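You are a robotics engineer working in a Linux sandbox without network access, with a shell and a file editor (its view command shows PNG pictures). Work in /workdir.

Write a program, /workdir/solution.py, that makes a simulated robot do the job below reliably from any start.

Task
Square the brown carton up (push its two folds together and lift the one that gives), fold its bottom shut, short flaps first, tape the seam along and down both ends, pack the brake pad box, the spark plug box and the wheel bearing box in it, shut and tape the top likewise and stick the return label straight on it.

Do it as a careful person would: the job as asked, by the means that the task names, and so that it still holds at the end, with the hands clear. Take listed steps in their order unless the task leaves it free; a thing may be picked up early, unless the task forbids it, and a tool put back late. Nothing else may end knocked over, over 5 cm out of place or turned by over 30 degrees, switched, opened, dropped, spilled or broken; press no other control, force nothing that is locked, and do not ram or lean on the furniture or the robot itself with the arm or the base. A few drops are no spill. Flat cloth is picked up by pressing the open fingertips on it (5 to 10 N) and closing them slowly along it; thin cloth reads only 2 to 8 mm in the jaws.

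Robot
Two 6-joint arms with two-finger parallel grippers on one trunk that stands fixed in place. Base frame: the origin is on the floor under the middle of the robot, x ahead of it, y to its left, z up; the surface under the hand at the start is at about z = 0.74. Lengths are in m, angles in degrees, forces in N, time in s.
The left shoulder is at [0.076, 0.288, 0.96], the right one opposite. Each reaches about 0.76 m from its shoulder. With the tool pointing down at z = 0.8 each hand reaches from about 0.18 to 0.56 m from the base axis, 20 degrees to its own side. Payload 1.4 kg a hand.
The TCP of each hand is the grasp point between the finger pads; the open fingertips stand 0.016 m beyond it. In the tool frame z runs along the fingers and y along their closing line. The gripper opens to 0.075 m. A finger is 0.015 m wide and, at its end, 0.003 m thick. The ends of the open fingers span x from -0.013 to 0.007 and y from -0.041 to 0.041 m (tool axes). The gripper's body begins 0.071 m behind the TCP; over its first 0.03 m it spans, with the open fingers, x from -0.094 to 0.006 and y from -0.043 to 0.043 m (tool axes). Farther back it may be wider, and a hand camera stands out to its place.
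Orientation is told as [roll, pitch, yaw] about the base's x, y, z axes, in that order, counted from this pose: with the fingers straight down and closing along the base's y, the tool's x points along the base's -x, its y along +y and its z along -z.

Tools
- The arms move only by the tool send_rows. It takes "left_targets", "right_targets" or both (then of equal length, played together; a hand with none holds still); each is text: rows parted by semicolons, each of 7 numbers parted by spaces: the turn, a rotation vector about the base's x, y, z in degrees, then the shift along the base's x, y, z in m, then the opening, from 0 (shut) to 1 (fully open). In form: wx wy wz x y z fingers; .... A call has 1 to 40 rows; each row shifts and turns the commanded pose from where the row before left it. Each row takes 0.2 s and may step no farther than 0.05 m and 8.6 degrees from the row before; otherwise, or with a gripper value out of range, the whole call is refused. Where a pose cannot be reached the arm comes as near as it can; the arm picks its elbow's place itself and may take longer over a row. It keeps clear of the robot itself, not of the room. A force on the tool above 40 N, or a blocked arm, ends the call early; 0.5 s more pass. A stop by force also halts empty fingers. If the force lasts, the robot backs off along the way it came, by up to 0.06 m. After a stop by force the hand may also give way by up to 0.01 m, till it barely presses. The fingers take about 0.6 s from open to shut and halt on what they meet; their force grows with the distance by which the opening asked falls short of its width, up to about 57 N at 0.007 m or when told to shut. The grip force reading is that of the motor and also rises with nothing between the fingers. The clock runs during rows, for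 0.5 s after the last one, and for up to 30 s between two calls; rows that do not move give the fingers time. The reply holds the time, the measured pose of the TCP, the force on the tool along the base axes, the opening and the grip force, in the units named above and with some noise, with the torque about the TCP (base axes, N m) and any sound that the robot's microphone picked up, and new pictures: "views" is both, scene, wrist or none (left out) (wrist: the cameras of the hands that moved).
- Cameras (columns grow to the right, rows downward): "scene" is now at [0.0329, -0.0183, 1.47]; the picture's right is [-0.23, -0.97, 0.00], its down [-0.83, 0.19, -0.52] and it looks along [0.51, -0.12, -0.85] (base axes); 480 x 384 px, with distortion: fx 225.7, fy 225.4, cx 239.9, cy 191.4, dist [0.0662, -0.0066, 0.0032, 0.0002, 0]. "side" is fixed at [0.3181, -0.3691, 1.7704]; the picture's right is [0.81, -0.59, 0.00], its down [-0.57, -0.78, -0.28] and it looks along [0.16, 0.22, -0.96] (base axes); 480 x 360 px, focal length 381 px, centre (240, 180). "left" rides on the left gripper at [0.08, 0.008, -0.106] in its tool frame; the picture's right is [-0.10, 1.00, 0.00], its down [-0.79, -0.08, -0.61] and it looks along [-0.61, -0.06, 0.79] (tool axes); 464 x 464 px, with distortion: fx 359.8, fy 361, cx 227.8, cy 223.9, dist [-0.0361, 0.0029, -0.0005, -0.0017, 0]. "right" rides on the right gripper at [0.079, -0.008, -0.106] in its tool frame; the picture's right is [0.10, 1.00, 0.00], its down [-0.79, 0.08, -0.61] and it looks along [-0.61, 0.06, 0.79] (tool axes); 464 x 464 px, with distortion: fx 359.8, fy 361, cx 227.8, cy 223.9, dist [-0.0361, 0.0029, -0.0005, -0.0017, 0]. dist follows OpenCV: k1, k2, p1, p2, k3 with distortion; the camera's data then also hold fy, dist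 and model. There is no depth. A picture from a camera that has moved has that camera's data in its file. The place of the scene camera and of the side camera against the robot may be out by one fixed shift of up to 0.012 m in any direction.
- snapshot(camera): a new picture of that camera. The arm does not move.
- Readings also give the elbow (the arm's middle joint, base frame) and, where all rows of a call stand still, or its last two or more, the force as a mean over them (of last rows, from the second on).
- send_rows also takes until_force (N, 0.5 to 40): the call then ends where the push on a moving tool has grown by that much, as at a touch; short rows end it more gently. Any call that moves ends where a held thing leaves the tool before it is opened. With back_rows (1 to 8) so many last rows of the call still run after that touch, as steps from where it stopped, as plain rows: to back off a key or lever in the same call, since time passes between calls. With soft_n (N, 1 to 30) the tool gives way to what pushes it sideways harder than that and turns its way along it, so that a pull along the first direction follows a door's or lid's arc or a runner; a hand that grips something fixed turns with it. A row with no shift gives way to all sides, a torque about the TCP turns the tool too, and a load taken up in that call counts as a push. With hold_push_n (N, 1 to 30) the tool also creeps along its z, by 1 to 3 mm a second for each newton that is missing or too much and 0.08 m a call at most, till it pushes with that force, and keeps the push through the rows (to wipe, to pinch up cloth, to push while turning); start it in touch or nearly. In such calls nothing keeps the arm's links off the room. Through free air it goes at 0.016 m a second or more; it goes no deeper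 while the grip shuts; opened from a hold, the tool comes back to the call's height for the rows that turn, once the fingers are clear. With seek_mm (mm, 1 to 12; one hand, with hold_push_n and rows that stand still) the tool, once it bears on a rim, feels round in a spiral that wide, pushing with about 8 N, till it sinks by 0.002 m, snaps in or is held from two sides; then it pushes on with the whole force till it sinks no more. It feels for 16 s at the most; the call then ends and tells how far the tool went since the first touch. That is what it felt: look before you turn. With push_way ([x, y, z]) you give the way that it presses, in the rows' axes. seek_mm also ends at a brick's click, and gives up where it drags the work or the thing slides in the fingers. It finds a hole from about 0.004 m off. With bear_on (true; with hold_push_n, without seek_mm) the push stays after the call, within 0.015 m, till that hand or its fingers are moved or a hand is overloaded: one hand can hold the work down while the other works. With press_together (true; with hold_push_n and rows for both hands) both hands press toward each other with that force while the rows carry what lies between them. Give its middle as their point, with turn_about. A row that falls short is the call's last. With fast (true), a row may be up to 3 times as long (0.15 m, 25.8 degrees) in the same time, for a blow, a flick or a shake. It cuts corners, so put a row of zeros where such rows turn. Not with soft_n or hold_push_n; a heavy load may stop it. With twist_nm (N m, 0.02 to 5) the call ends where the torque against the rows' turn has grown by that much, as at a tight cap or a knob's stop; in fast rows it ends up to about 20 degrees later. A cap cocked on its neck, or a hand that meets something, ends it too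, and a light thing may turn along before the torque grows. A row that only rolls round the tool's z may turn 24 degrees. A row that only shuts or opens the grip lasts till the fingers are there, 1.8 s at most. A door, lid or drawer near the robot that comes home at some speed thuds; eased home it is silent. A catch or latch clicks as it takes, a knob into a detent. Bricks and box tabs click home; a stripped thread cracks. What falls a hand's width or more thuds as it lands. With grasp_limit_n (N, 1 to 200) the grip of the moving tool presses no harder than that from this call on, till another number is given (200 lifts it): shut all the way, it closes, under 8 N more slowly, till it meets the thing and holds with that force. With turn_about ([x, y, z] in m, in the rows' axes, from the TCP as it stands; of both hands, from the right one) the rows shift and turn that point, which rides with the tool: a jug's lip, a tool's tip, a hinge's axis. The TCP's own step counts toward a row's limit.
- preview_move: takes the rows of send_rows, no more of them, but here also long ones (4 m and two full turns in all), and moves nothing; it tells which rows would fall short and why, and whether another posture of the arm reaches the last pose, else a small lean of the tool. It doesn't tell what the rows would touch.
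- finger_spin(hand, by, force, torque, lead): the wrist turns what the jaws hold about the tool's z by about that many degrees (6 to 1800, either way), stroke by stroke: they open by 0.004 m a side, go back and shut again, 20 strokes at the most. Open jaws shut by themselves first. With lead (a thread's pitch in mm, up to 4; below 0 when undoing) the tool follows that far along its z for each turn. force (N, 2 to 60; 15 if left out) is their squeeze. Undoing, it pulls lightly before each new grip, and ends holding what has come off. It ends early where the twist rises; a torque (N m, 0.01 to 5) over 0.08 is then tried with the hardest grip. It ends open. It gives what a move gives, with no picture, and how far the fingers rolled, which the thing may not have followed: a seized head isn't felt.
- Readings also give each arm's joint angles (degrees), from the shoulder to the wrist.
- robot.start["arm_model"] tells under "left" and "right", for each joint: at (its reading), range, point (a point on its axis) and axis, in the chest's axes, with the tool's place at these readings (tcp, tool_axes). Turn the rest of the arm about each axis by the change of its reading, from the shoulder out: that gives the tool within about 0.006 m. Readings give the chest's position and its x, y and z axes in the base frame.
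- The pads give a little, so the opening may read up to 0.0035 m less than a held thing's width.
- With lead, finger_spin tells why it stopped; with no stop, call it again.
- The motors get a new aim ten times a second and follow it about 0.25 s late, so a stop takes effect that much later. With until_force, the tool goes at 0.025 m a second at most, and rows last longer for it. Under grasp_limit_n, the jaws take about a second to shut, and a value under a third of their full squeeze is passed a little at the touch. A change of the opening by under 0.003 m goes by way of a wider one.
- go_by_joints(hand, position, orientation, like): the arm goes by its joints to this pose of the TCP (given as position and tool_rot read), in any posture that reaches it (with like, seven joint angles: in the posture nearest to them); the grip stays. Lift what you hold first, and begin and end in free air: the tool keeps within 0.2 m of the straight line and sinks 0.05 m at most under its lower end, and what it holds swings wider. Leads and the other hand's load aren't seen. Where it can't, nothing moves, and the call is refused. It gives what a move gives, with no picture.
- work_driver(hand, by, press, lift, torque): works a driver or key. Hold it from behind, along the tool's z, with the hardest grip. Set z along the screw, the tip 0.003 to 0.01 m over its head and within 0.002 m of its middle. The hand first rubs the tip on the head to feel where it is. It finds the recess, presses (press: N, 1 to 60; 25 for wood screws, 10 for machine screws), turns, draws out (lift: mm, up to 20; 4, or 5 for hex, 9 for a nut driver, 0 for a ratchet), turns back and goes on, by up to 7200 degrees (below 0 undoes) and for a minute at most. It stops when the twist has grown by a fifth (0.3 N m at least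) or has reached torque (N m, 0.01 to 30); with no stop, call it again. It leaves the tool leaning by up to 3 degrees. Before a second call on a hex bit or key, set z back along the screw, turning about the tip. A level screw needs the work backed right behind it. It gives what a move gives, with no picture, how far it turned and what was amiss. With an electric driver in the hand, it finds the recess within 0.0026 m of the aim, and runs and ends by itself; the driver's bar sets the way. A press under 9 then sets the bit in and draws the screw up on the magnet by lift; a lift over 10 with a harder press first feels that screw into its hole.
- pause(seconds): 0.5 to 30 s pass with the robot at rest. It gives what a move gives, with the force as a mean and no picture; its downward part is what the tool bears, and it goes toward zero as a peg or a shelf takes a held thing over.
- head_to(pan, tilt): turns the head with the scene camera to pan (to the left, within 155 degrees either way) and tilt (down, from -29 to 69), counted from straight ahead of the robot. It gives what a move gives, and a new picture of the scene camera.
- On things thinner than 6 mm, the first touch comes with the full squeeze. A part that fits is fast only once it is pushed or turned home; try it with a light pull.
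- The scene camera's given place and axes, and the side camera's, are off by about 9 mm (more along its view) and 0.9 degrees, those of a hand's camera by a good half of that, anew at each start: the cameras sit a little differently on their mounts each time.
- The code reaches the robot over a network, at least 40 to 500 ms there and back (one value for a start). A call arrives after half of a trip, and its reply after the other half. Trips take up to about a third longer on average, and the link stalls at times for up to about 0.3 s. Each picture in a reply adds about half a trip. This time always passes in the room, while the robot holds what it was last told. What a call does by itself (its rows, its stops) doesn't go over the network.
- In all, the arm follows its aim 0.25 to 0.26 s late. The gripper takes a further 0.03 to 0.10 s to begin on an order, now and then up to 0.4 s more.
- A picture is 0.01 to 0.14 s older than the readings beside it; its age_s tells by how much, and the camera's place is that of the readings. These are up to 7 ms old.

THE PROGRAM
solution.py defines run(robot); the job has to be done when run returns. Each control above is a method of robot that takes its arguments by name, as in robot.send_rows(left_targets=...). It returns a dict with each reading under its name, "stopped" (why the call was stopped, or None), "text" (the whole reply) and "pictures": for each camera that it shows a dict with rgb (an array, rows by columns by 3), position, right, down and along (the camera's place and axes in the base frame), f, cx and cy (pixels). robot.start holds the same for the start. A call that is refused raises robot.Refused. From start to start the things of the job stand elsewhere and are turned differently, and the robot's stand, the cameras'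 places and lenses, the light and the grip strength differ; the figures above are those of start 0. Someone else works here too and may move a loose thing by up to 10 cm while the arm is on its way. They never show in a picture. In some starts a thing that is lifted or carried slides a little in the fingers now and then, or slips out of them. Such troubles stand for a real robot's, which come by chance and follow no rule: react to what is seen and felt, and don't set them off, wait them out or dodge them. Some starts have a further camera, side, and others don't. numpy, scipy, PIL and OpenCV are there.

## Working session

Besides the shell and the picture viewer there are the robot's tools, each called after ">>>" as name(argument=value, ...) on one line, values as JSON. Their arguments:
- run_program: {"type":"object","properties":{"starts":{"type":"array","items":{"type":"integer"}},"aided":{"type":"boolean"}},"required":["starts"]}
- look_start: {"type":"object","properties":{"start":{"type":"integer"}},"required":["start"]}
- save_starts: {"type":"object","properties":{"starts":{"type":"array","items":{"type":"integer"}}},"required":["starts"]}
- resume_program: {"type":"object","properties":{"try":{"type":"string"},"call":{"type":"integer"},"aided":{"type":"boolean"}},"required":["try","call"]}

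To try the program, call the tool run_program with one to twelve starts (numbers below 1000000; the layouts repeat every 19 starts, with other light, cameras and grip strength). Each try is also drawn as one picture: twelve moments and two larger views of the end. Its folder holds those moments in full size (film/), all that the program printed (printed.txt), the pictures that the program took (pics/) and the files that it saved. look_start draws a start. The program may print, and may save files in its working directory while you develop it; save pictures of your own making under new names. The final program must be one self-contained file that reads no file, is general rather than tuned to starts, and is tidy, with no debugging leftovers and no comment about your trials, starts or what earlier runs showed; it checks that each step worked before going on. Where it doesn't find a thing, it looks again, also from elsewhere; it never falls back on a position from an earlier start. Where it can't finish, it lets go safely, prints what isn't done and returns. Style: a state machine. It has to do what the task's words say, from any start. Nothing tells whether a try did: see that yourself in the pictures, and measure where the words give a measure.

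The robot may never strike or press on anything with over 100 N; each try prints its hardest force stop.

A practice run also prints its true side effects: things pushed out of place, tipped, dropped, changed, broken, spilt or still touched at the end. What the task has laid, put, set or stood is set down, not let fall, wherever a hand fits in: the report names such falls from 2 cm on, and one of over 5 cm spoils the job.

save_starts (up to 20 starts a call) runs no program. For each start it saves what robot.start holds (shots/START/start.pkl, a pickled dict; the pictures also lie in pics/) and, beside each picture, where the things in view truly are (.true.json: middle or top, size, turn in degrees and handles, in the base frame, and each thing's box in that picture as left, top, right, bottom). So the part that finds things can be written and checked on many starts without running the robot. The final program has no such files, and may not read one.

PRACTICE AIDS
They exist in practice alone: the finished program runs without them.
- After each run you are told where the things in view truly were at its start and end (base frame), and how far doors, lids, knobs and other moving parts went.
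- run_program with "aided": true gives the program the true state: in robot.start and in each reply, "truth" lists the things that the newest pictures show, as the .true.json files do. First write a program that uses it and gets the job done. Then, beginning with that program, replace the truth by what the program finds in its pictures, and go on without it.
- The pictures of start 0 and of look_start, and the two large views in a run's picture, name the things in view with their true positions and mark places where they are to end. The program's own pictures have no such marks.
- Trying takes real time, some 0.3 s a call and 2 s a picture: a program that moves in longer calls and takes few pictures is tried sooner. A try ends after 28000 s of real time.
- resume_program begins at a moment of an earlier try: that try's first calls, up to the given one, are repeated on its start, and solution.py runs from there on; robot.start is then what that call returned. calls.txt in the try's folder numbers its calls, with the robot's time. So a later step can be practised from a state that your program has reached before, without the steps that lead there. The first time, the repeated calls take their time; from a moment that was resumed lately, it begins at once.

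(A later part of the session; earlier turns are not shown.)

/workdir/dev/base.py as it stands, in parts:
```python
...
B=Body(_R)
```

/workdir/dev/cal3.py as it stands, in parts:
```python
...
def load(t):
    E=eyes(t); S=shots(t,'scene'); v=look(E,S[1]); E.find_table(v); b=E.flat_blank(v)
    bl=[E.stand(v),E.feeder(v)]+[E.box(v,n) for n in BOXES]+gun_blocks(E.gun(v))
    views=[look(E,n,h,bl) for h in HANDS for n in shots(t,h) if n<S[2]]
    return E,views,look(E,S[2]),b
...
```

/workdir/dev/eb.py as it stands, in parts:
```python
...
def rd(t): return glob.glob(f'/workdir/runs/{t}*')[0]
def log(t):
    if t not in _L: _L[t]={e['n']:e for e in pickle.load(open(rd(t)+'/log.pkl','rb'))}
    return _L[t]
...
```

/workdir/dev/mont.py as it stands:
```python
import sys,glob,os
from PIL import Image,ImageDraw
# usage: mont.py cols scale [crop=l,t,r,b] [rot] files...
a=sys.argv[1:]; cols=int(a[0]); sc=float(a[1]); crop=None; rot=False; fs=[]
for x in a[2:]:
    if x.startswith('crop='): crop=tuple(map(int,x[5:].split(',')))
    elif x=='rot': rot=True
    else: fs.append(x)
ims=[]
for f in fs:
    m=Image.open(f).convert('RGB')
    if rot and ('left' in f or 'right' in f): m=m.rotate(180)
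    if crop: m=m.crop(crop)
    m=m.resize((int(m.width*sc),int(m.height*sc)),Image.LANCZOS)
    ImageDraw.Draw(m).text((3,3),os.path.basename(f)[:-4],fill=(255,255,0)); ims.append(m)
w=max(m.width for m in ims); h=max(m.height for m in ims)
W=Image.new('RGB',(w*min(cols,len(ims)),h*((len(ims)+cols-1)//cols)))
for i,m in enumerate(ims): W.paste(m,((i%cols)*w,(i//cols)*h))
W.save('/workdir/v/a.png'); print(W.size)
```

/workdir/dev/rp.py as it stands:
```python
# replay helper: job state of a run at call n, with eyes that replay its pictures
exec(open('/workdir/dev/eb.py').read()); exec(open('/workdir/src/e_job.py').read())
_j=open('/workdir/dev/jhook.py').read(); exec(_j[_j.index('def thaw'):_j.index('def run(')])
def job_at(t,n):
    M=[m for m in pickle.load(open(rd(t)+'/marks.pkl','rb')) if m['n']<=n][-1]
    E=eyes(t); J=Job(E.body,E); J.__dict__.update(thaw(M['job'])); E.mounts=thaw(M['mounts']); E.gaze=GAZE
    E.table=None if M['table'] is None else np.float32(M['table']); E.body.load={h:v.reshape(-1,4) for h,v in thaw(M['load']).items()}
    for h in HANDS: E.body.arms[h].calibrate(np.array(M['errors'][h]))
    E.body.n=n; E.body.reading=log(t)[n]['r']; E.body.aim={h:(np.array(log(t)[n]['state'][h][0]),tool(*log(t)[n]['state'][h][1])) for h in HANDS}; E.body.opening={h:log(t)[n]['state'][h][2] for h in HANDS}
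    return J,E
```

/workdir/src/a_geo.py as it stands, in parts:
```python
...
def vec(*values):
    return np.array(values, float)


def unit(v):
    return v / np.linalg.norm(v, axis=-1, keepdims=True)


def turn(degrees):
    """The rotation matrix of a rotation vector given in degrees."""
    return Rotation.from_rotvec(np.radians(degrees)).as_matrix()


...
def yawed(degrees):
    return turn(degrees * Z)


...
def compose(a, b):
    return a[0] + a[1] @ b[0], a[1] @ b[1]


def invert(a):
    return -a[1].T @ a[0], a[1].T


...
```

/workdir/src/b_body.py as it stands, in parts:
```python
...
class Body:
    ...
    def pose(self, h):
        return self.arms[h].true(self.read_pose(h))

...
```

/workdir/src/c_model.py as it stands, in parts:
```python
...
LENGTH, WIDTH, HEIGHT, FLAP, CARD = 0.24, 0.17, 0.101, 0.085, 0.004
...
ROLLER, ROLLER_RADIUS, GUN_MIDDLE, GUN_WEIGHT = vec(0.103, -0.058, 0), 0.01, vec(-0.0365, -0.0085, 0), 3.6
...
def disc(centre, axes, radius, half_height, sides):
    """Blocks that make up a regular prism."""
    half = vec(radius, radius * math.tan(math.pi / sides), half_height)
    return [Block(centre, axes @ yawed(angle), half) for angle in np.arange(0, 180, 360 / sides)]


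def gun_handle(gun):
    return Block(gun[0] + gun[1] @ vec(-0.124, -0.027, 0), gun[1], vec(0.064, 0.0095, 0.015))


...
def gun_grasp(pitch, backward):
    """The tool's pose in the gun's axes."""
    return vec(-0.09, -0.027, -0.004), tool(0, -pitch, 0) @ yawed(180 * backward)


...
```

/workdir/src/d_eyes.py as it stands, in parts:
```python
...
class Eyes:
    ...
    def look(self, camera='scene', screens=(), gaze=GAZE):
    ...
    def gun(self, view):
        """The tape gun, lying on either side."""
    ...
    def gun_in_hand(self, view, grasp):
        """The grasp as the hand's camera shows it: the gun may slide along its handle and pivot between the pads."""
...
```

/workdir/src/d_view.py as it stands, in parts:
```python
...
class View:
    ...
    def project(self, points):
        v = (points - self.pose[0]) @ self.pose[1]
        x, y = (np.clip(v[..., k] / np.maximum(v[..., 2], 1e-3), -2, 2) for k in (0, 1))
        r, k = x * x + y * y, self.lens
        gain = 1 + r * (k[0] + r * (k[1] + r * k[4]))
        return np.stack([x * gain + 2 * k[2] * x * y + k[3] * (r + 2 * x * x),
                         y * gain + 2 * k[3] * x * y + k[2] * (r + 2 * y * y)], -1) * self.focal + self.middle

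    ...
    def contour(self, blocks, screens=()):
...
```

```bash
cd /workdir; cat dev/rl.py; python3 dev/rl.py 100_start0 329 358; echo; python3 dev/rl.py 100_start2 198 256
```

```text
exec(open('/workdir/dev/rp.py').read())
t,a,b=sys.argv[1],int(sys.argv[2]),int(sys.argv[3])
J,E=job_at(t,a); K=J.carton; B=E.body
for n in range(a,b+1):
    e=log(t).get(n)
    if e is None or e['name']!='send_rows': continue
    B.reading=e['r']; g=compose(B.pose('right'),invert(J.grasp)); tx=e['r']['text']
    print(n,((K.axes.T@(g[0]+g[1]@ROLLER-K.centre)-0.053*Z)*1e3).round().astype(int),'al %.0f'%math.degrees(math.atan2(-g[1][:,0]@K.axes[:,0],-g[1][2,0])),'hub',(K.axes.T@g[1][:,2]).round(2)[[0,2]],'F',(K.axes.T@B.force('right')).round().astype(int),'L',((K.axes.T@(B.tip('left')-K.centre)-0.053*Z)*1e3).round().astype(int),(K.axes.T@B.force('left')).round().astype(int),tx.split('heard:')[1].split('\n')[0] if 'heard' in tx else '')
329 [-426  165 -143] al 92 hub [-0.03  1.  ] F [ 0  0 -5] L [ 711 -317   69] [1 0 1] 
330 [-170    8  -61] al -24 hub [0.03 0.05] F [-6 -1 -3] L [ 711 -317   69] [0 0 0] 
331 [-174    8  -62] al -22 hub [0.02 0.04] F [-3 -1 -4] L [90  0 81] [ 4  0 -1] 
333 [-174    7  -62] al -22 hub [0.02 0.04] F [-1 -1 -4] L [94 -1 -7] [ 4  0 15] 
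335 [-163   -4  -65] al -22 hub [ 0.05 -0.02] F [-4 -2 -3] L [94 -1 -7] [ 4  1 16] 
336 [-168  -13  -57] al -21 hub [ 0.05 -0.06] F [-4 -1 -3] L [94 -1 -7] [ 4  0 16] 
337 [-167  -15  -49] al -20 hub [ 0.04 -0.07] F [-3 -1 -4] L [94 -1 -7] [ 4 -1 15] 
338 [-149  -17  -45] al -20 hub [ 0.02 -0.08] F [-3 -1 -3] L [94 -1 -7] [ 4  1 17] 
339 [-133  -17  -42] al -20 hub [ 0.01 -0.09] F [-5  0 -4] L [94 -1 -7] [ 4  0 16] 
340 [-131  -17  -43] al -20 hub [ 0.01 -0.09] F [-7  0 -3] L [94 -1 -7] [ 5  0 17] 
341 [-129  -17  -44] al -20 hub [ 0.01 -0.09] F [-8 -1 -4] L [94  0 -7] [ 5  0 18] 
342 [-129  -17  -40] al -19 hub [ 0.02 -0.08] F [-7 -1 -4] L [94  0 -7] [ 5 -1 18] 
343 [-129  -15  -36] al -19 hub [ 0.03 -0.07] F [-6  0 -6] L [94  0 -7] [ 5 -1 16] 
344 [-128  -15  -20] al -20 hub [ 0.04 -0.07] F [-6 -1 -6] L [94  0 -7] [ 5  0 17] 
345 [-141  -20  -19] al -17 hub [ 0.04 -0.09] F [-1  1 -3] L [94  0 -7] [ 4 -2 15] 
346 [-147  -19  -25] al -17 hub [ 0.04 -0.09] F [ 1  0 -4] L [94  0 -7] [ 5  0 16] 
347 [-146  -18  -36] al -18 hub [ 0.04 -0.08] F [ 2  0 -5] L [94  0 -7] [ 4  1 17] 
348 [-145  -16  -46] al -19 hub [ 0.04 -0.07] F [ 3  1 -5] L [94  0 -7] [ 5  0 16] 
349 [-131  -16  -44] al -21 hub [ 0.02 -0.08] F [-2  0 -3] L [94  0 -7] [ 4 -1 17] 
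350 [-129  -16  -54] al -21 hub [ 0.01 -0.08] F [-8  0 -4] L [94  0 -7] [ 5  0 17] 
351 [-126  -15  -53] al -20 hub [ 0.01 -0.08] F [-11  -1  -4] L [94  0 -7] [ 5 -1 18] 
352 [-126  -15  -45] al -20 hub [ 0.02 -0.07] F [-7  1 -6] L [94  0 -7] [ 6  0 17] 
353 [-126  -16  -31] al -19 hub [ 0.03 -0.08] F [-7  0 -6] L [94  0 -7] [ 4  0 17] 
354 [-126  -18  -19] al -19 hub [ 0.03 -0.08] F [-6 -1 -6] L [94  0 -7] [ 6 -1 16] 
355 [-144  -22  -14] al -16 hub [ 0.04 -0.1 ] F [ 1  0 -3] L [94  0 -7] [ 4  0 15] 
356 [-150  -22  -25] al -16 hub [ 0.04 -0.1 ] F [ 2  0 -5] L [94  0 -7] [ 5  0 16] 
357 [-152  -20  -33] al -17 hub [ 0.04 -0.09] F [ 1  1 -4] L [94  0 -7] [ 5  0 17] 
358 [-153  -16  -47] al -18 hub [ 0.04 -0.07] F [ 4  0 -6] L [94  0 -7] [ 5  0 16] 

198 [-420  179 -139] al 89 hub [-0.02  1.  ] F [-4  2 -6] L [ 710 -317   70] [ 0  0 -1] 
199 [-172    6  -57] al -23 hub [0.03 0.04] F [-3 -3 -3] L [ 710 -317   71] [1 1 0] 
200 [-172    5  -57] al -22 hub [0.02 0.04] F [-5 -1 -3] L [86 -1 83] [ 2  0 -2] 
202 [-172    6  -57] al -22 hub [0.02 0.04] F [-4 -1 -2] L [93  0 -5] [ 4  0 18] 
204 [-164   -9  -61] al -21 hub [ 0.05 -0.03] F [-3 -1 -3] L [93  0 -5] [ 3  0 17] 
205 [-165  -13  -55] al -21 hub [ 0.04 -0.05] F [-4 -1 -3] L [93  0 -5] [ 4  0 17] 
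206 [-165  -17  -49] al -20 hub [ 0.04 -0.07] F [-4 -1 -4] L [93  0 -5] [ 4  0 17] 
207 [-152  -15  -45] al -20 hub [ 0.03 -0.08] F [-4 -1 -3] L [93  0 -5] [ 4  0 16] 
208 [-138  -16  -44] al -20 hub [ 0.02 -0.08] F [-5  0 -4] L [93  0 -5] [ 4  0 17]  rip
209 [-136  -19  -45] al -20 hub [ 0.01 -0.09] F [-7  1 -3] L [93  0 -5] [ 4 -1 17] 
210 [-133  -20  -44] al -20 hub [ 0.02 -0.09] F [-7  0 -4] L [93  0 -5] [ 4  0 17] 
211 [-133  -19  -43] al -20 hub [ 0.03 -0.08] F [-6  0 -6] L [93  0 -5] [ 4  0 18] 
212 [-132  -17  -32] al -20 hub [ 0.02 -0.07] F [-6  0 -5] L [93  0 -5] [ 4  0 16]  rip
213 [-133  -17  -22] al -19 hub [ 0.02 -0.07] F [-5  0 -6] L [93  1 -5] [ 3 -2 16] 
214 [-135  -16   -9] al -17 hub [ 0.03 -0.08] F [-2  0 -5] L [93  0 -5] [ 3  0 16]  rip
215 [-137  -18   24] al -10 hub [ 0.01 -0.09] F [-2  0 -2] L [93  0 -5] [ 4 -1 16] 
216 [-126  -14   25] al -1 hub [ 0.   -0.08] F [-3  0 -3] L [93  0 -5] [ 3  0 16] 
217 [-121  -15   26] al 7 hub [-0.02 -0.08] F [-3  0 -2] L [93  0 -5] [ 4  0 16] 
218 [-107  -16   21] al 15 hub [-0.03 -0.08] F [-2  0 -3] L [93  0 -5] [ 4 -1 16] 
220 [-108  -14    9] al 16 hub [-0.01 -0.07] F [0 1 4] L [93  0 -5] [ 4  0 14]  rip
221 [-95 -18   8] al 17 hub [-0.01 -0.06] F [-2  0  2] L [93  0 -5] [ 4  0 16]  rip
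222 [-72 -19   9] al 16 hub [-0.02 -0.07] F [-2 -1  2] L [93  0 -5] [ 4  0 16]  rip
223 [-48 -18   9] al 15 hub [-0.02 -0.07] F [-2 -1  2] L [93  0 -5] [ 4 -1 16]  rip
224 [-27 -18   9] al 15 hub [-0.02 -0.07] F [-2 -1  3] L [93  0 -5] [ 3 -1 16]  rip
225 [-24 -18   9] al 14 hub [-0.01 -0.07] F [-1 -1  2] L [116  -2  25] [-2  0  1] 
226 [-24 -18   9] al 14 hub [-0.01 -0.07] F [-2 -1  2] L [ 99 -63  22] [ 3  2 -1] 
227 [-24 -18   9] al 14 hub [-0.01 -0.07] F [-1  0  2] L [ 96 -61  22] [1 1 0] 
228 [-24 -18   9] al 14 hub [-0.01 -0.07] F [-1  0  3] L [ 97 -60  16] [ 0 -1  0] 
229 [-24 -18   9] al 14 hub [-0.01 -0.07] F [-1  0  3] L [100 -60  -9] [ 3  1 18] 
231 [ -4 -19   9] al 21 hub [-0.04 -0.08] F [-1 -1  2] L [100 -60  -9] [ 1  1 19]  rip
232 [ 12 -21   9] al 28 hub [-0.05 -0.07] F [ 0 -1  2] L [100 -60  -9] [ 3  1 19] 
233 [ 35 -21  10] al 33 hub [-0.05 -0.07] F [-1 -1  2] L [100 -60  -9] [ 2  2 18] 
234 [ 62 -17  10] al 36 hub [-0.05 -0.07] F [0 0 2] L [100 -60  -9] [ 2  1 18]  snap, rip
235 [ 80 -19  10] al 42 hub [-0.05 -0.06] F [0 1 2] L [100 -60  -9] [ 2  1 18]  rip
236 [ 93 -20   9] al 47 hub [-0.06 -0.06] F [-1 -1  1] L [100 -60  -9] [ 2  0 19] 
237 [103 -21   9] al 50 hub [-0.06 -0.06] F [-1  1  2] L [100 -60  -9] [ 1  0 18] 
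238 [117 -21   9] al 54 hub [-0.07 -0.05] F [-2  0 -5] L [100 -60  -9] [ 2  1 19] 
239 [137 -23   6] al 57 hub [-0.08 -0.05] F [-2  1 -5] L [100 -60  -9] [ 2  0 18] 
240 [148 -23   3] al 60 hub [-0.07 -0.05] F [-1  1 -4] L [100 -60  -9] [ 2  0 19] 
242 [150 -23  -8] al 60 hub [-0.06 -0.05] F [ 0  0 -2] L [100 -60  -9] [ 2  1 19] 
243 [153 -23 -15] al 59 hub [-0.05 -0.06] F [-1  0 -4] L [100 -60  -9] [ 3  1 18] 
244 [150 -20 -18] al 59 hub [-0.05 -0.05] F [-1 -1 -3] L [100 -60  -9] [ 3  0 19] 
245 [146 -17 -22] al 60 hub [-0.05 -0.04] F [-1  0 -3] L [100 -60  -9] [ 3  1 18] 
246 [137 -15 -28] al 61 hub [-0.05 -0.02] F [ 5 -2 -5] L [100 -60  -9] [ 3  2 18] 
247 [135 -16 -26] al 60 hub [-0.05 -0.03] F [ 5 -1 -5] L [100 -60  -9] [ 2  1 19] 
248 [134 -16 -24] al 60 hub [-0.05 -0.03] F [ 9 -1 -4] L [100 -60  -9] [ 1  1 18]  snap, rip
249 [134 -16 -26] al 60 hub [-0.06 -0.03] F [ 9  1 -2] L [100 -60  -9] [ 2  1 18] 
250 [134 -16 -38] al 59 hub [-0.05 -0.04] F [ 7  1 -2] L [100 -60  -9] [ 1  1 18] 
251 [135 -18 -46] al 59 hub [-0.06 -0.04] F [ 6  0 -2] L [100 -60  -9] [ 1  1 17]  rip
252 [135 -17 -57] al 60 hub [-0.05 -0.04] F [ 7  0 -3] L [100 -60  -9] [ 2  0 18] 
253 [133 -19 -56] al 53 hub [-0.05 -0.05] F [ 7  0 -3] L [100 -60  -9] [ 2  1 18] 
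254 [133 -18 -58] al 44 hub [-0.05 -0.04] F [ 4 -1 -5] L [100 -60  -9] [ 1  2 18]  snap
255 [139  -8 -63] al 42 hub [-0.05 -0.01] F [ 0 -1 -6] L [100 -60  -9] [ 2  1 18] 
256 [159 -13 -53] al 36 hub [-0.03 -0.04] F [ 0  1 -6] L [100 -60  -9] [ 2  1 18] 
```

```bash
cd /workdir; ls runs/100_start0 | head -5; ls runs/100_start0/film | head -20
```

```text
c005_scene.png
c006_scene.png
c008_left.png
c010_left.png
c012_left.png
00_0s.png
01_75s.png
02_111s.png
03_190s.png
04_322s.png
05_377s.png
06_462s.png
07_537s.png
08_634s.png
09_741s.png
10_787s.png
11_843s.png
```

```bash
cd /workdir; cat dev/xstep.py dev/xroute.py; python3 - <<'E'
exec(open('/workdir/dev/rp.py').read())
L=log('100_start0')
for n in (303,334,371):
    for t in L[n]['r'].get('truth') or []:
        if 'gun' in t['name'] or t['name']=='brown carton': print(n,{k:v for k,v in t.items() if k not in('box',)})
E
```

```text
_follow=Body.follow
def follow(s,paths,**k):
    fr=sys._getframe(1).f_code.co_name
    if fr in STEP and not DRY:
        P={h:[p] if isinstance(p,tuple) else p for h,p in paths.items()}
        for i in range(max(map(len,P.values()))):
            _follow(s,{h:p[min(i,len(p)-1)] for h,p in P.items()},**k)
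            for c in CAMS.split() if s.n>=globals().get('FROM',0) else (): s.call('snapshot',camera=c)
            T=s.truth(); c=T.get('brown carton',{})
            print(s.n,*['%s %s F %s'%(h[0],*((s.tip(h).round(3),s.force(h).round()) if fr!='roll' else (rollpos(s),(s.job.carton.axes.T@s.force(h)).round()))) for h in P],c.get('centre'),c.get('yaw'),c.get('tilt'),' '.join('%s %.0f'%(''.join(w[0] for w in n.split()[2:]),t['now']) for n,t in T.items() if 'now' in t and abs(t['now'])>2.5))
    else: _follow(s,paths,**k)
Body.follow=follow
def rollpos(s):
    g=compose(s.pose('right'),invert(s.job.grasp)); K=s.job.carton; return '%s al %.0f'%((K.axes.T@(g[0]+g[1]@ROLLER-K.centre)-0.053*Z).round(3),math.degrees(math.atan2(-g[1][:,0]@K.axes[:,0],-g[1][2,0])))
_route=Body.route
def route(s,h,start,goal,blocks,margin=0.025):
    try: return _route(s,h,start,goal,blocks,margin)
    except NoWay:
        for p in(start,goal):
            q=s.arms[h].angles(*p)[0]; g=s.gaps(h,q,blocks)[0]; print(h,p[0],np.degrees(q).round(),'room',s.arms[h].room(*p).round(),'gap',g.min().round(3),g.argmin(),'own',s.gaps(h,q,blocks,None,False)[0].min().round(3))
        raise
Body.route=route
303 {'name': 'brown carton', 'centre': [0.353, -0.235, 0.876], 'size': [0.24, 0.101, 0.004], 'yaw': -48.0, 'tilt': 90, 'foot_top_z': [0.826, 0.927]}
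303 {'name': 'red tape gun', 'centre': [0.484, -0.681, 0.769], 'size': [0.307, 0.125, 0.058], 'yaw': 10.0, 'tilt': 0, 'foot_top_z': [0.74, 0.798], 'handles': [[0.395, -0.714, 0.769]]}
334 {'name': 'brown carton', 'centre': [0.352, -0.236, 0.876], 'size': [0.24, 0.101, 0.004], 'yaw': -48.0, 'tilt': 90, 'foot_top_z': [0.826, 0.927]}
334 {'name': 'red tape gun', 'centre': [0.596, -0.389, 0.979], 'size': [0.307, 0.125, 0.058], 'yaw': 131.0, 'tilt': 89, 'foot_top_z': [0.813, 1.145], 'handles': [[0.609, -0.402, 1.073]]}
371 {'name': 'brown carton', 'centre': [0.348, -0.232, 0.876], 'size': [0.24, 0.101, 0.004], 'yaw': -48.0, 'tilt': 90, 'foot_top_z': [0.826, 0.927]}
371 {'name': 'red tape gun', 'centre': [0.446, -0.649, 0.769], 'size': [0.307, 0.125, 0.058], 'yaw': 37.0, 'tilt': 0, 'foot_top_z': [0.74, 0.798], 'handles': [[0.382, -0.719, 0.769]]}
```

```bash
cd /workdir; python3 dev/mont.py 3 1 runs/100_start0/c334_right.png runs/100_start2/c203_right.png runs/098_start10/c229_right.png 2>&1 | tail -1; ls runs/098_start10/c2[23]*
```

```text
(1392, 464)
runs/098_start10/c227_scene.png
runs/098_start10/c229_right.png
```

View /workdir/v/a.png

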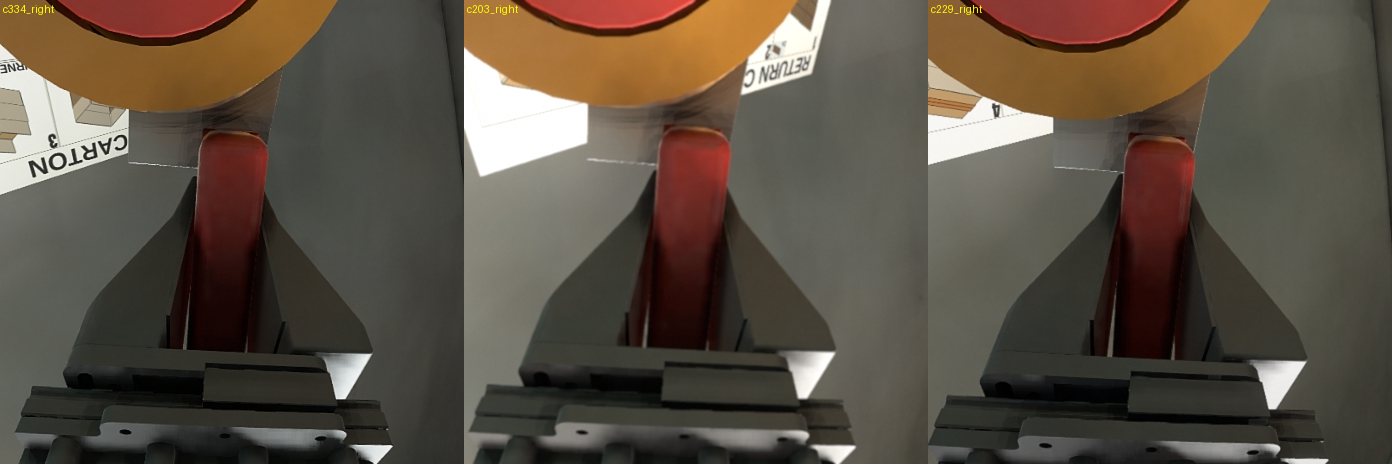

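```bash
cd /workdir; cat > dev/gt.py <<'E'
# gt.py TRY... : at each wrist look with the gun in hand: estimated and true roller in (estimated / true) carton frame
import sys
exec(open('/workdir/dev/rp.py').read())
for t in sys.argv[1:]:
    L=log(t); Ms=pickle.load(open(rd(t)+'/marks.pkl','rb')); Tc=None
    for n in sorted(L):
        T={x['name']:x for x in L[n]['r'].get('truth') or []}
        if L[n]['name']!='snapshot': continue
        if 'brown carton' in T: Tc=T['brown carton']
        M=[m for m in Ms if m['n']<n][-1]
        if M['state'] not in('tape','tape_end') or 'right' not in L[n]['pics'] or 'red tape gun' not in T: continue
        J,E=job_at(t,n); B=E.body; K=J.carton; v=look(E,n,'right')
        import io,contextlib
        with contextlib.redirect_stdout(io.StringIO()):
            try: gr=E.gun_in_hand(v,J.grasp)
            except Unseen: continue
        g=compose(B.pose('right'),invert(gr)); G=T['red tape gun']; c=np.array(G['centre']); hd=np.array(G['handles'][0])
        mid=g[0]+g[1]@GUN_MIDDLE; d_est=unit(g[1]@vec(-0.0934,-0.0175,0)); d_true=unit(hd-c)
        Rt=turn(np.degrees(np.cross(d_est,d_true)))@g[1]; rt=c+Rt@(ROLLER-GUN_MIDDLE)
        # true carton: wall centre and yaw
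        ax=yawed(Tc['yaw']); ax=ax if ax[:,0]@K.axes[:,0]>0 else ax@yawed(180)
        wc=np.array(Tc['centre']); cc=min((wc+s*ax[:,1]*(WIDTH/2) for s in(1,-1)),key=lambda p:np.linalg.norm(p-K.centre))
        I=lambda v:' '.join('%4d'%round(1e3*x) for x in v)
        print(t,n,'est',I(K.axes.T@(g[0]+g[1]@ROLLER-K.centre)-0.053*Z),'| true',I(ax.T@(rt-cc)-0.053*Z),'| gun err',I(K.axes.T@(mid-c)),'ang',(K.axes.T@np.degrees(np.cross(d_true,d_est))).round(1),'| K err',I(K.axes.T@(K.centre-cc)))
E
python3 dev/gt.py 100_start0 100_start2 100_start11 098_start10
```

```text
100_start0 334 est -172   24  -59 | true -179    6  -61 | gun err    4   19    0 ang [ 5.9 -1.6  1.1] | K err   -1   13    1
100_start0 402 est -168   22  -57 | true -179    4  -60 | gun err    3   21    0 ang [ 6.2 -2.1  1.1] | K err   -4   18    1
100_start2 203 est -171   23  -54 | true -173   11  -53 | gun err   -1  -13    0 ang [ 6.3 -0.1  1.3] | K err   -3   -8    1
100_start2 219 est -112    0   21 | true -112   -8   25 | gun err   -2  -13   -2 ang [ 4.6  0.5 -2.3] | K err   -3   -8    1
100_start2 230 est  -22    3    9 | true  -32  -13   15 | gun err   -2   -7   -4 ang [ 5.5 -2.  -2.5] | K err   -7  -10    1
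100_start2 241 est  149   -6    4 | true  143  -19    7 | gun err   -3   -5    1 ang [ 1.5 -1.7 -4. ] | K err   -7  -10    1
100_start2 292 est -172   26  -55 | true -165   19  -54 | gun err    0  -14   -1 ang [ 6.7 -0.8  1.4] | K err    9   -2    1
100_start2 308 est -113    1   17 | true -102   -1   21 | gun err   -2  -12   -2 ang [ 4.1 -0.  -2. ] | K err    9   -2    1
100_start2 319 est  -24    6   10 | true  -18   -4   15 | gun err   -2   -7   -4 ang [ 5.5 -1.8 -2.6] | K err    8   -3    1
100_start2 330 est  146   -3    2 | true  155   -8    6 | gun err   -3   -5    1 ang [ 1.4 -1.5 -4.1] | K err    8   -3    1
100_start11 230 est -176   19  -59 | true -174    9  -52 | gun err   -1   -2   -4 ang [4.6 1.5 1. ] | K err   -2    1    1
100_start11 246 est -111    3   18 | true -103   -3   24 | gun err   -3   -4   -3 ang [ 3.4  2.5 -1.7] | K err   -1    0    1
100_start11 257 est  -27    0    7 | true  -25   -9   14 | gun err   -3   -3   -5 ang [ 4.6  0.5 -2.1] | K err   -2    0    1
100_start11 268 est  150   -5    3 | true  153   -4    3 | gun err   -2   -2    0 ang [ 0.9  1.1 -2.6] | K err   -2    0    1
098_start10 229 est -181   11  -49 | true -180   -2  -43 | gun err   -2   -3   -2 ang [2.4 1.6 0.4] | K err   -3   -7    1
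098_start10 246 est -113    5   19 | true -109   -6   23 | gun err   -1   -4   -2 ang [ 2.4  2.2 -1.2] | K err   -3   -6    1
098_start10 257 est  -23   -1    8 | true  -25  -13   14 | gun err   -2   -3   -4 ang [ 3.   1.  -1.3] | K err   -7   -8    1
098_start10 268 est  149   -2    4 | true  148  -18    5 | gun err   -3    1   -1 ang [ 1.2  1.1 -3.4] | K err   -7   -8    1
098_start10 289 est -419    3 -133 | true -428   -3 -134 | gun err    0   -7    1 ang [-0.5 -0.1  0.9] | K err   -7   -6    1
098_start10 501 est -178   10  -60 | true -181    7  -58 | gun err    1   -5    0 ang [1.6 1.1 0.3] | K err   -4   -2    0
098_start10 518 est -116    7   20 | true -110    1   23 | gun err   -1   -3   -2 ang [ 2.3  3.3 -1.1] | K err   -4   -2    0
098_start10 529 est  -23    1    9 | true  -23   -7   14 | gun err   -1   -2   -4 ang [ 3.1  1.3 -1.4] | K err   -5   -1    0
098_start10 540 est  148   -1    4 | true  148  -10    4 | gun err   -2    2   -1 ang [ 1.2  1.1 -3.3] | K err   -5   -1    0
098_start10 561 est -423  -33  -47 | true -430  -32  -49 | gun err    0   -6    0 ang [-0.8 -0.2  1.2] | K err   -5   -1    0
```

```bash
cd /workdir; sed -i "s/'| K err',I(K.axes.T@(K.centre-cc)))/'| slid',I((gr[0]-gun_grasp(20,True)[0])[[0,2]]),turn_of(gr[1]@gun_grasp(20,True)[1].T).round(1),'q',np.degrees(B.arms['right'].angles(*B.pose('right'))[0]).round().astype(int))/; s/'est',I(K.axes.T@(g\[0\]+g\[1\]@ROLLER-K.centre)-0.053\*Z),'| true',I(ax.T@(rt-cc)-0.053\*Z),//" dev/gt.py; python3 dev/gt.py 100_start0 100_start2 100_start11 098_start10 | cut -c5-; sed -n '/^class Arm/,$p' src/a_geo.py
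```

```text
start0 334 | gun err    4   19    0 ang [ 5.9 -1.6  1.1] | slid    0    0 [0.  4.9 0.7] q [-25  44  37  62  64  26]
start0 402 | gun err    3   21    0 ang [ 6.2 -2.1  1.1] | slid    1    1 [-0.   4.8  0.5] q [-24  44  36  64  64  27]
start2 203 | gun err   -1  -13    0 ang [ 6.3 -0.1  1.3] | slid    1   -2 [-0.   4.6  0.6] q [-25  44  35  63  64  26]
start2 219 | gun err   -2  -13   -2 ang [ 4.6  0.5 -2.3] | slid    0   -3 [-0.   4.1 -1.3] q [ -7 -11  93  29  43  30]
start2 230 | gun err   -2   -7   -4 ang [ 5.5 -2.  -2.5] | slid    1   -5 [-0.   4.8  0.6] q [  7 -23 104  26  29  23]
start2 241 | gun err   -3   -5    1 ang [ 1.5 -1.7 -4. ] | slid    2   -4 [ 0.   3.7 -0.1] q [ 91  -5 120 -10 -62  47]
start2 292 | gun err    0  -14   -1 ang [ 6.7 -0.8  1.4] | slid    1   -1 [-0.   5.3  0.7] q [-25  43  38  61  63  25]
start2 308 | gun err   -2  -12   -2 ang [ 4.1 -0.  -2. ] | slid    1   -3 [-0.   4.3 -1.2] q [ -7 -12  95  27  43  29]
start2 319 | gun err   -2   -7   -4 ang [ 5.5 -1.8 -2.6] | slid    1   -5 [0.  5.2 0.5] q [  8 -24 105  26  28  23]
start2 330 | gun err   -3   -5    1 ang [ 1.4 -1.5 -4.1] | slid    2   -4 [ 0.   4.2 -0.2] q [ 91  -4 120 -11 -62  48]
start11 230 | gun err   -1   -2   -4 ang [4.6 1.5 1. ] | slid   -1    0 [ 0.   3.9 -1.1] q [-32  29  59  54  63  26]
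start11 246 | gun err   -3   -4   -3 ang [ 3.4  2.5 -1.7] | slid   -3   -1 [-0.   3.5 -2.6] q [-11 -22  99  34  39  28]
start11 257 | gun err   -3   -3   -5 ang [ 4.6  0.5 -2.1] | slid   -2   -1 [ 0.   4.  -1.4] q [  7 -33 109  31  22  20]
start11 268 | gun err   -2   -2    0 ang [ 0.9  1.1 -2.6] | slid    0   -3 [ 0.1  2.1 -1.7] q [ 93   0 110   5 -70  35]
start10 229 | gun err   -2   -3   -2 ang [2.4 1.6 0.4] | slid    2    0 [-0.   2.2 -2.6] q [-24  43  34  63  63  26]
start10 246 | gun err   -1   -4   -2 ang [ 2.4  2.2 -1.2] | slid    1   -1 [-0.   2.9 -4.4] q [-7 -9 89 34 43 29]
start10 257 | gun err   -2   -3   -4 ang [ 3.   1.  -1.3] | slid    2    0 [-0.   3.1 -2.7] q [  6 -22 103  29  31  22]
start10 268 | gun err   -3    1   -1 ang [ 1.2  1.1 -3.4] | slid    2    0 [-0.   3.2 -2.8] q [ 91  -7 118  -2 -62  41]
start10 289 | gun err    0   -7    1 ang [-0.5 -0.1  0.9] | slid    4   -2 [ 0.1 -0.5 -2.1] q [ -41   62   39   73   14 -105]
start10 501 | gun err    1   -5    0 ang [1.6 1.1 0.3] | slid    3    1 [ 0.   0.6 -2.2] q [-27  39  65  36  62  22]
start10 518 | gun err   -1   -3   -2 ang [ 2.3  3.3 -1.1] | slid    1    0 [-0.   2.2 -4.8] q [ -6 -12 111  16  37  28]
start10 529 | gun err   -1   -2   -4 ang [ 3.1  1.3 -1.4] | slid    2    2 [-0.1  2.9 -2.8] q [  8 -24 123  10  25  19]
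start10 540 | gun err   -2    2   -1 ang [ 1.2  1.1 -3.3] | slid    2    2 [-0.1  2.9 -2.9] q [ 89   9 123 -21 -64  38]
start10 561 | gun err    0   -6    0 ang [-0.8 -0.2  1.2] | slid    3   -1 [-0.   0.6 -0.9] q [ -40   60   44   70   13 -107]
class Arm:
    """Closed-form kinematics of one arm, derived from the model that the robot gives.

    Angles (radians): heading, lean of the upper arm, elbow, wrist pitch, wrist swing and wrist roll.
    """
    JOINTS = [0, 1, 3, 4, 5, 6]
    STIFFNESS = vec(80, 80, 80, 12, 12, 12)
    MOST_LEAD = 0.047

    def __init__(self, model, chest):
        at, span, point, axis = (np.array(model[k], float)[self.JOINTS] for k in ('at', 'range', 'point', 'axis'))
        point, tcp, R = point + chest, np.array(model['tcp']) + chest, np.array(model['tool_axes']).T
        reach = np.linalg.lstsq(np.column_stack([R[:, 2], -axis[4]]), point[4] - point[5], rcond=None)[0][0]
        wrist = point[5] + reach * R[:, 2]
        self.base = vec(point[0][0], point[0][1], point[1][2])
        self.offset = np.linalg.norm(point[1] - self.base)
        self.links = np.linalg.norm([point[2] - point[1], point[3] - point[2], wrist - point[3]], axis=1)
        self.wrist = R.T @ (wrist - tcp)
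        q = self.angles(tcp, R)[0]
        sense = np.sign((self.chain(q)[3] * axis).sum(1))
        self.limits = np.sort(q[:, None] + sense[:, None] * np.radians(span - at[:, None]), axis=1)
        self.errors = np.zeros(6)

    def calibrate(self, errors):
        """Note by how much the joints truly stand beyond their readings."""
        self.limits, self.errors = self.limits + (errors - self.errors)[:, None], errors

    def true(self, pose):
        return self.chain(self.angles(*pose)[0] + self.errors)[:2]

    def told(self, pose):
        return self.chain(self.angles(*pose)[0] - self.errors)[:2]

    def angles(self, p, R):
        """The joint angles for TCP poses, and the length that the arm has to spare there."""
        w = p + R @ self.wrist - self.base
        yaw = np.arctan2(w[..., 1], w[..., 0])
        out = np.stack([np.cos(yaw), np.sin(yaw), 0 * yaw], -1)
        z = R[..., 2]
        swing = np.arcsin(np.clip((z * np.cross(Z, out)).sum(-1), -1, 1))
        pitch = np.arctan2((z * out).sum(-1), -z[..., 2])
        hinge = -out * np.cos(pitch)[..., None] - Z * np.sin(pitch)[..., None]
        roll = np.arctan2((hinge * R[..., 1]).sum(-1), (hinge * R[..., 0]).sum(-1))
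        a, b, c = self.links
        r = np.hypot(w[..., 0], w[..., 1]) - self.offset - c * np.sin(pitch)
        h = w[..., 2] + c * np.cos(pitch)
        far = np.hypot(r, h)
        lean = np.arctan2(r, h) - np.arccos(np.clip((a * a + far * far - b * b) / (2 * a * far), -1, 1))
        elbow = np.pi - np.arccos(np.clip((a * a + b * b - far * far) / (2 * a * b), -1, 1))
        return np.stack([yaw, lean, elbow, np.pi - pitch - lean - elbow, swing, roll], -1), a + b - far

    def room(self, p, R):
        """Degrees left to the nearest joint limit; below zero, the pose is out of reach."""
        q, spare = self.angles(p, R)
        to_limit = np.degrees(np.minimum(q - self.limits[:, 0], self.limits[:, 1] - q)).min(-1)
        return np.minimum(np.minimum(to_limit, spare * 1500), 80 - np.degrees(np.abs(q[..., 4])))

    def eased(self, p, R):
        """The nearest pose that keeps off the limits of the wrist and of the reach; it keeps the place if it can."""
        for _ in range(8):
            q, spare = self.angles(p, R)
            within = np.clip(q, self.limits[:, 0] + 0.04, self.limits[:, 1] - 0.04)
            if spare < 0.004:
                points = self.chain(q)[2]
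                p = p + (0.0045 - spare) * unit(points[1] - points[3])
            elif np.abs(q - within).max() > 0.002:
                R = self.chain(within)[1]
            else:
                break
        return self.chain(within)[:2] if spare >= 0.004 else (p, R)

    def chain(self, q):
        """TCP, tool axes, and a point and the axis of each joint."""
        yaw, lean, elbow, bend, swing, roll = (q[..., i, None] for i in range(6))
        out = np.cos(yaw) * X + np.sin(yaw) * Y
        across = np.cross(Z, out)
        pitch = np.pi - bend - lean - elbow
        shoulder = self.base + self.offset * out
        middle = shoulder + self.links[0] * (np.sin(lean) * out + np.cos(lean) * Z)
        end = middle + self.links[1] * (np.sin(lean + elbow) * out + np.cos(lean + elbow) * Z)
        link = np.sin(pitch) * out - np.cos(pitch) * Z
        wrist = end + self.links[2] * link
        z = np.cos(swing) * link + np.sin(swing) * across
        hinge = -np.cos(pitch) * out - np.sin(pitch) * Z
        x = np.cos(roll) * hinge - np.sin(roll) * np.cross(z, hinge)
        R = np.stack([x, np.cross(z, x), z], -1)
        points = np.stack([self.base + 0 * out, shoulder, middle, end, wrist, wrist], -2)
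        return wrist - R @ self.wrist, R, points, np.stack([Z + 0 * out, across, across, across, -hinge, -z], -2)

    def yielding(self, p, R, loads):
        """The commanded angles under which the soft arm rests at (p, R) while it exerts these (point, force) loads.

        Where the command would lead so far that the arm would count as blocked, only a share of the loads is exerted.
        """
        q = self.angles(p, R)[0]
        _, _, points, axes = self.chain(q)
        give = sum(np.cross(axes, at[..., None, :] - points) @ force for at, force in loads) / self.STIFFNESS
        lead = np.linalg.norm(self.chain(q + give)[0] - p, axis=-1) - 0.0036 * np.linalg.norm(sum(force for _, force in loads))
        share = self.MOST_LEAD / np.maximum(lead, self.MOST_LEAD)
        return q + give * share[..., None], share

    def pushing(self, p, R, loads):
        return self.chain(self.yielding(p, R, loads)[0])[:2]

    def spheres(self, q, carried):
        """Centres and radii of spheres that cover the arm and what is fixed to its tool."""
        p, R, points, axes = self.chain(q)
        _, shoulder, middle, end, wrist, _ = (points[..., i, :] for i in range(6))
        top = axes[..., 4, :]
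        links = [wrist + 0.04 * top, wrist + 0.07 * top, end + 0.05 * top, end]
        links += [middle + k * (end - middle) for k in (0.8, 0.6, 0.4, 0.2, 0.0)]
        links += [shoulder + k * (middle - shoulder) for k in (0.75, 0.5, 0.25, 0.0)]
        on_tool = p[..., None, :] + carried[:, :3] @ np.swapaxes(R, -1, -2)
        radii = np.r_[carried[:, 3], 0.036, 0.036, 0.032, 0.045, [0.043] * 4, 0.06, [0.045] * 3, 0.06]
        return np.concatenate([on_tool, np.stack(links, -2)], -2), radii
```

```bash
cd /workdir; grep -n "^def \|^class " dev/eb.py; cat > /tmp/o.py <<'E'
exec(open('/workdir/dev/rp.py').read())
ims=[]
for t,n in (('100_start2',203),('098_start10',289),('098_start10',268)):
    J,E=job_at(t,n); B=E.body; v=look(E,n,'right'); hand=B.pose('right')
    gr=gun_grasp(20,True); gun=compose(hand,invert(gr)); bl=[gun_handle(gun)]+disc(*gun,0.0525,0.0245,24)
    im=np.ascontiguousarray(np.clip(v.rgb,0,255).astype(np.uint8)); c=v.contour(bl)
    for p,r in zip(c.pixel,c.rim): cv2.circle(im,tuple(p.round().astype(int).tolist()),1,(0,255,0) if r else (0,0,255),-1)
    a=np.linspace(0,6.28,90); 
    for p in v.project(gun[0]+np.c_[0.0365*np.cos(a),0.0365*np.sin(a),0.029+0*a]@gun[1].T): cv2.circle(im,tuple(p.round().astype(int).tolist()),1,(0,255,255),-1)
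    ims.append(im)
cv2.imwrite('v/a.png',np.hstack(ims)[:,:,::-1])
E
python3 /tmp/o.py
```

```text
3:def start(i): return pickle.load(open(f'/workdir/shots/{i}/start.pkl','rb'))
4:def truth0(i):
10:def rd(t): return glob.glob(f'/workdir/runs/{t}*')[0]
11:def log(t):
14:def picture(t,n,c): return dict(log(t)[n]['pics'][c],rgb=cv2.imread(rd(t)+'/c%03d_%s.png'%(n,c))[:,:,::-1].copy())
15:def tru(t,n): return {x['name']:x for x in log(t)[n]['r'].get('truth') or []}
16:def save(ims,cols=9,name='a'):
20:def draw(v,blocks,k=1,crop=None,image=None):
29:class Replay(Body):
37:def eyes(t): return Eyes(Replay(t))
38:def look(E,n,cam='scene',screens=()): E.body.n=n; return E.look(cam,screens)
39:def shots(t,cam): return [n for n,e in log(t).items() if cam in e['pics']]
```

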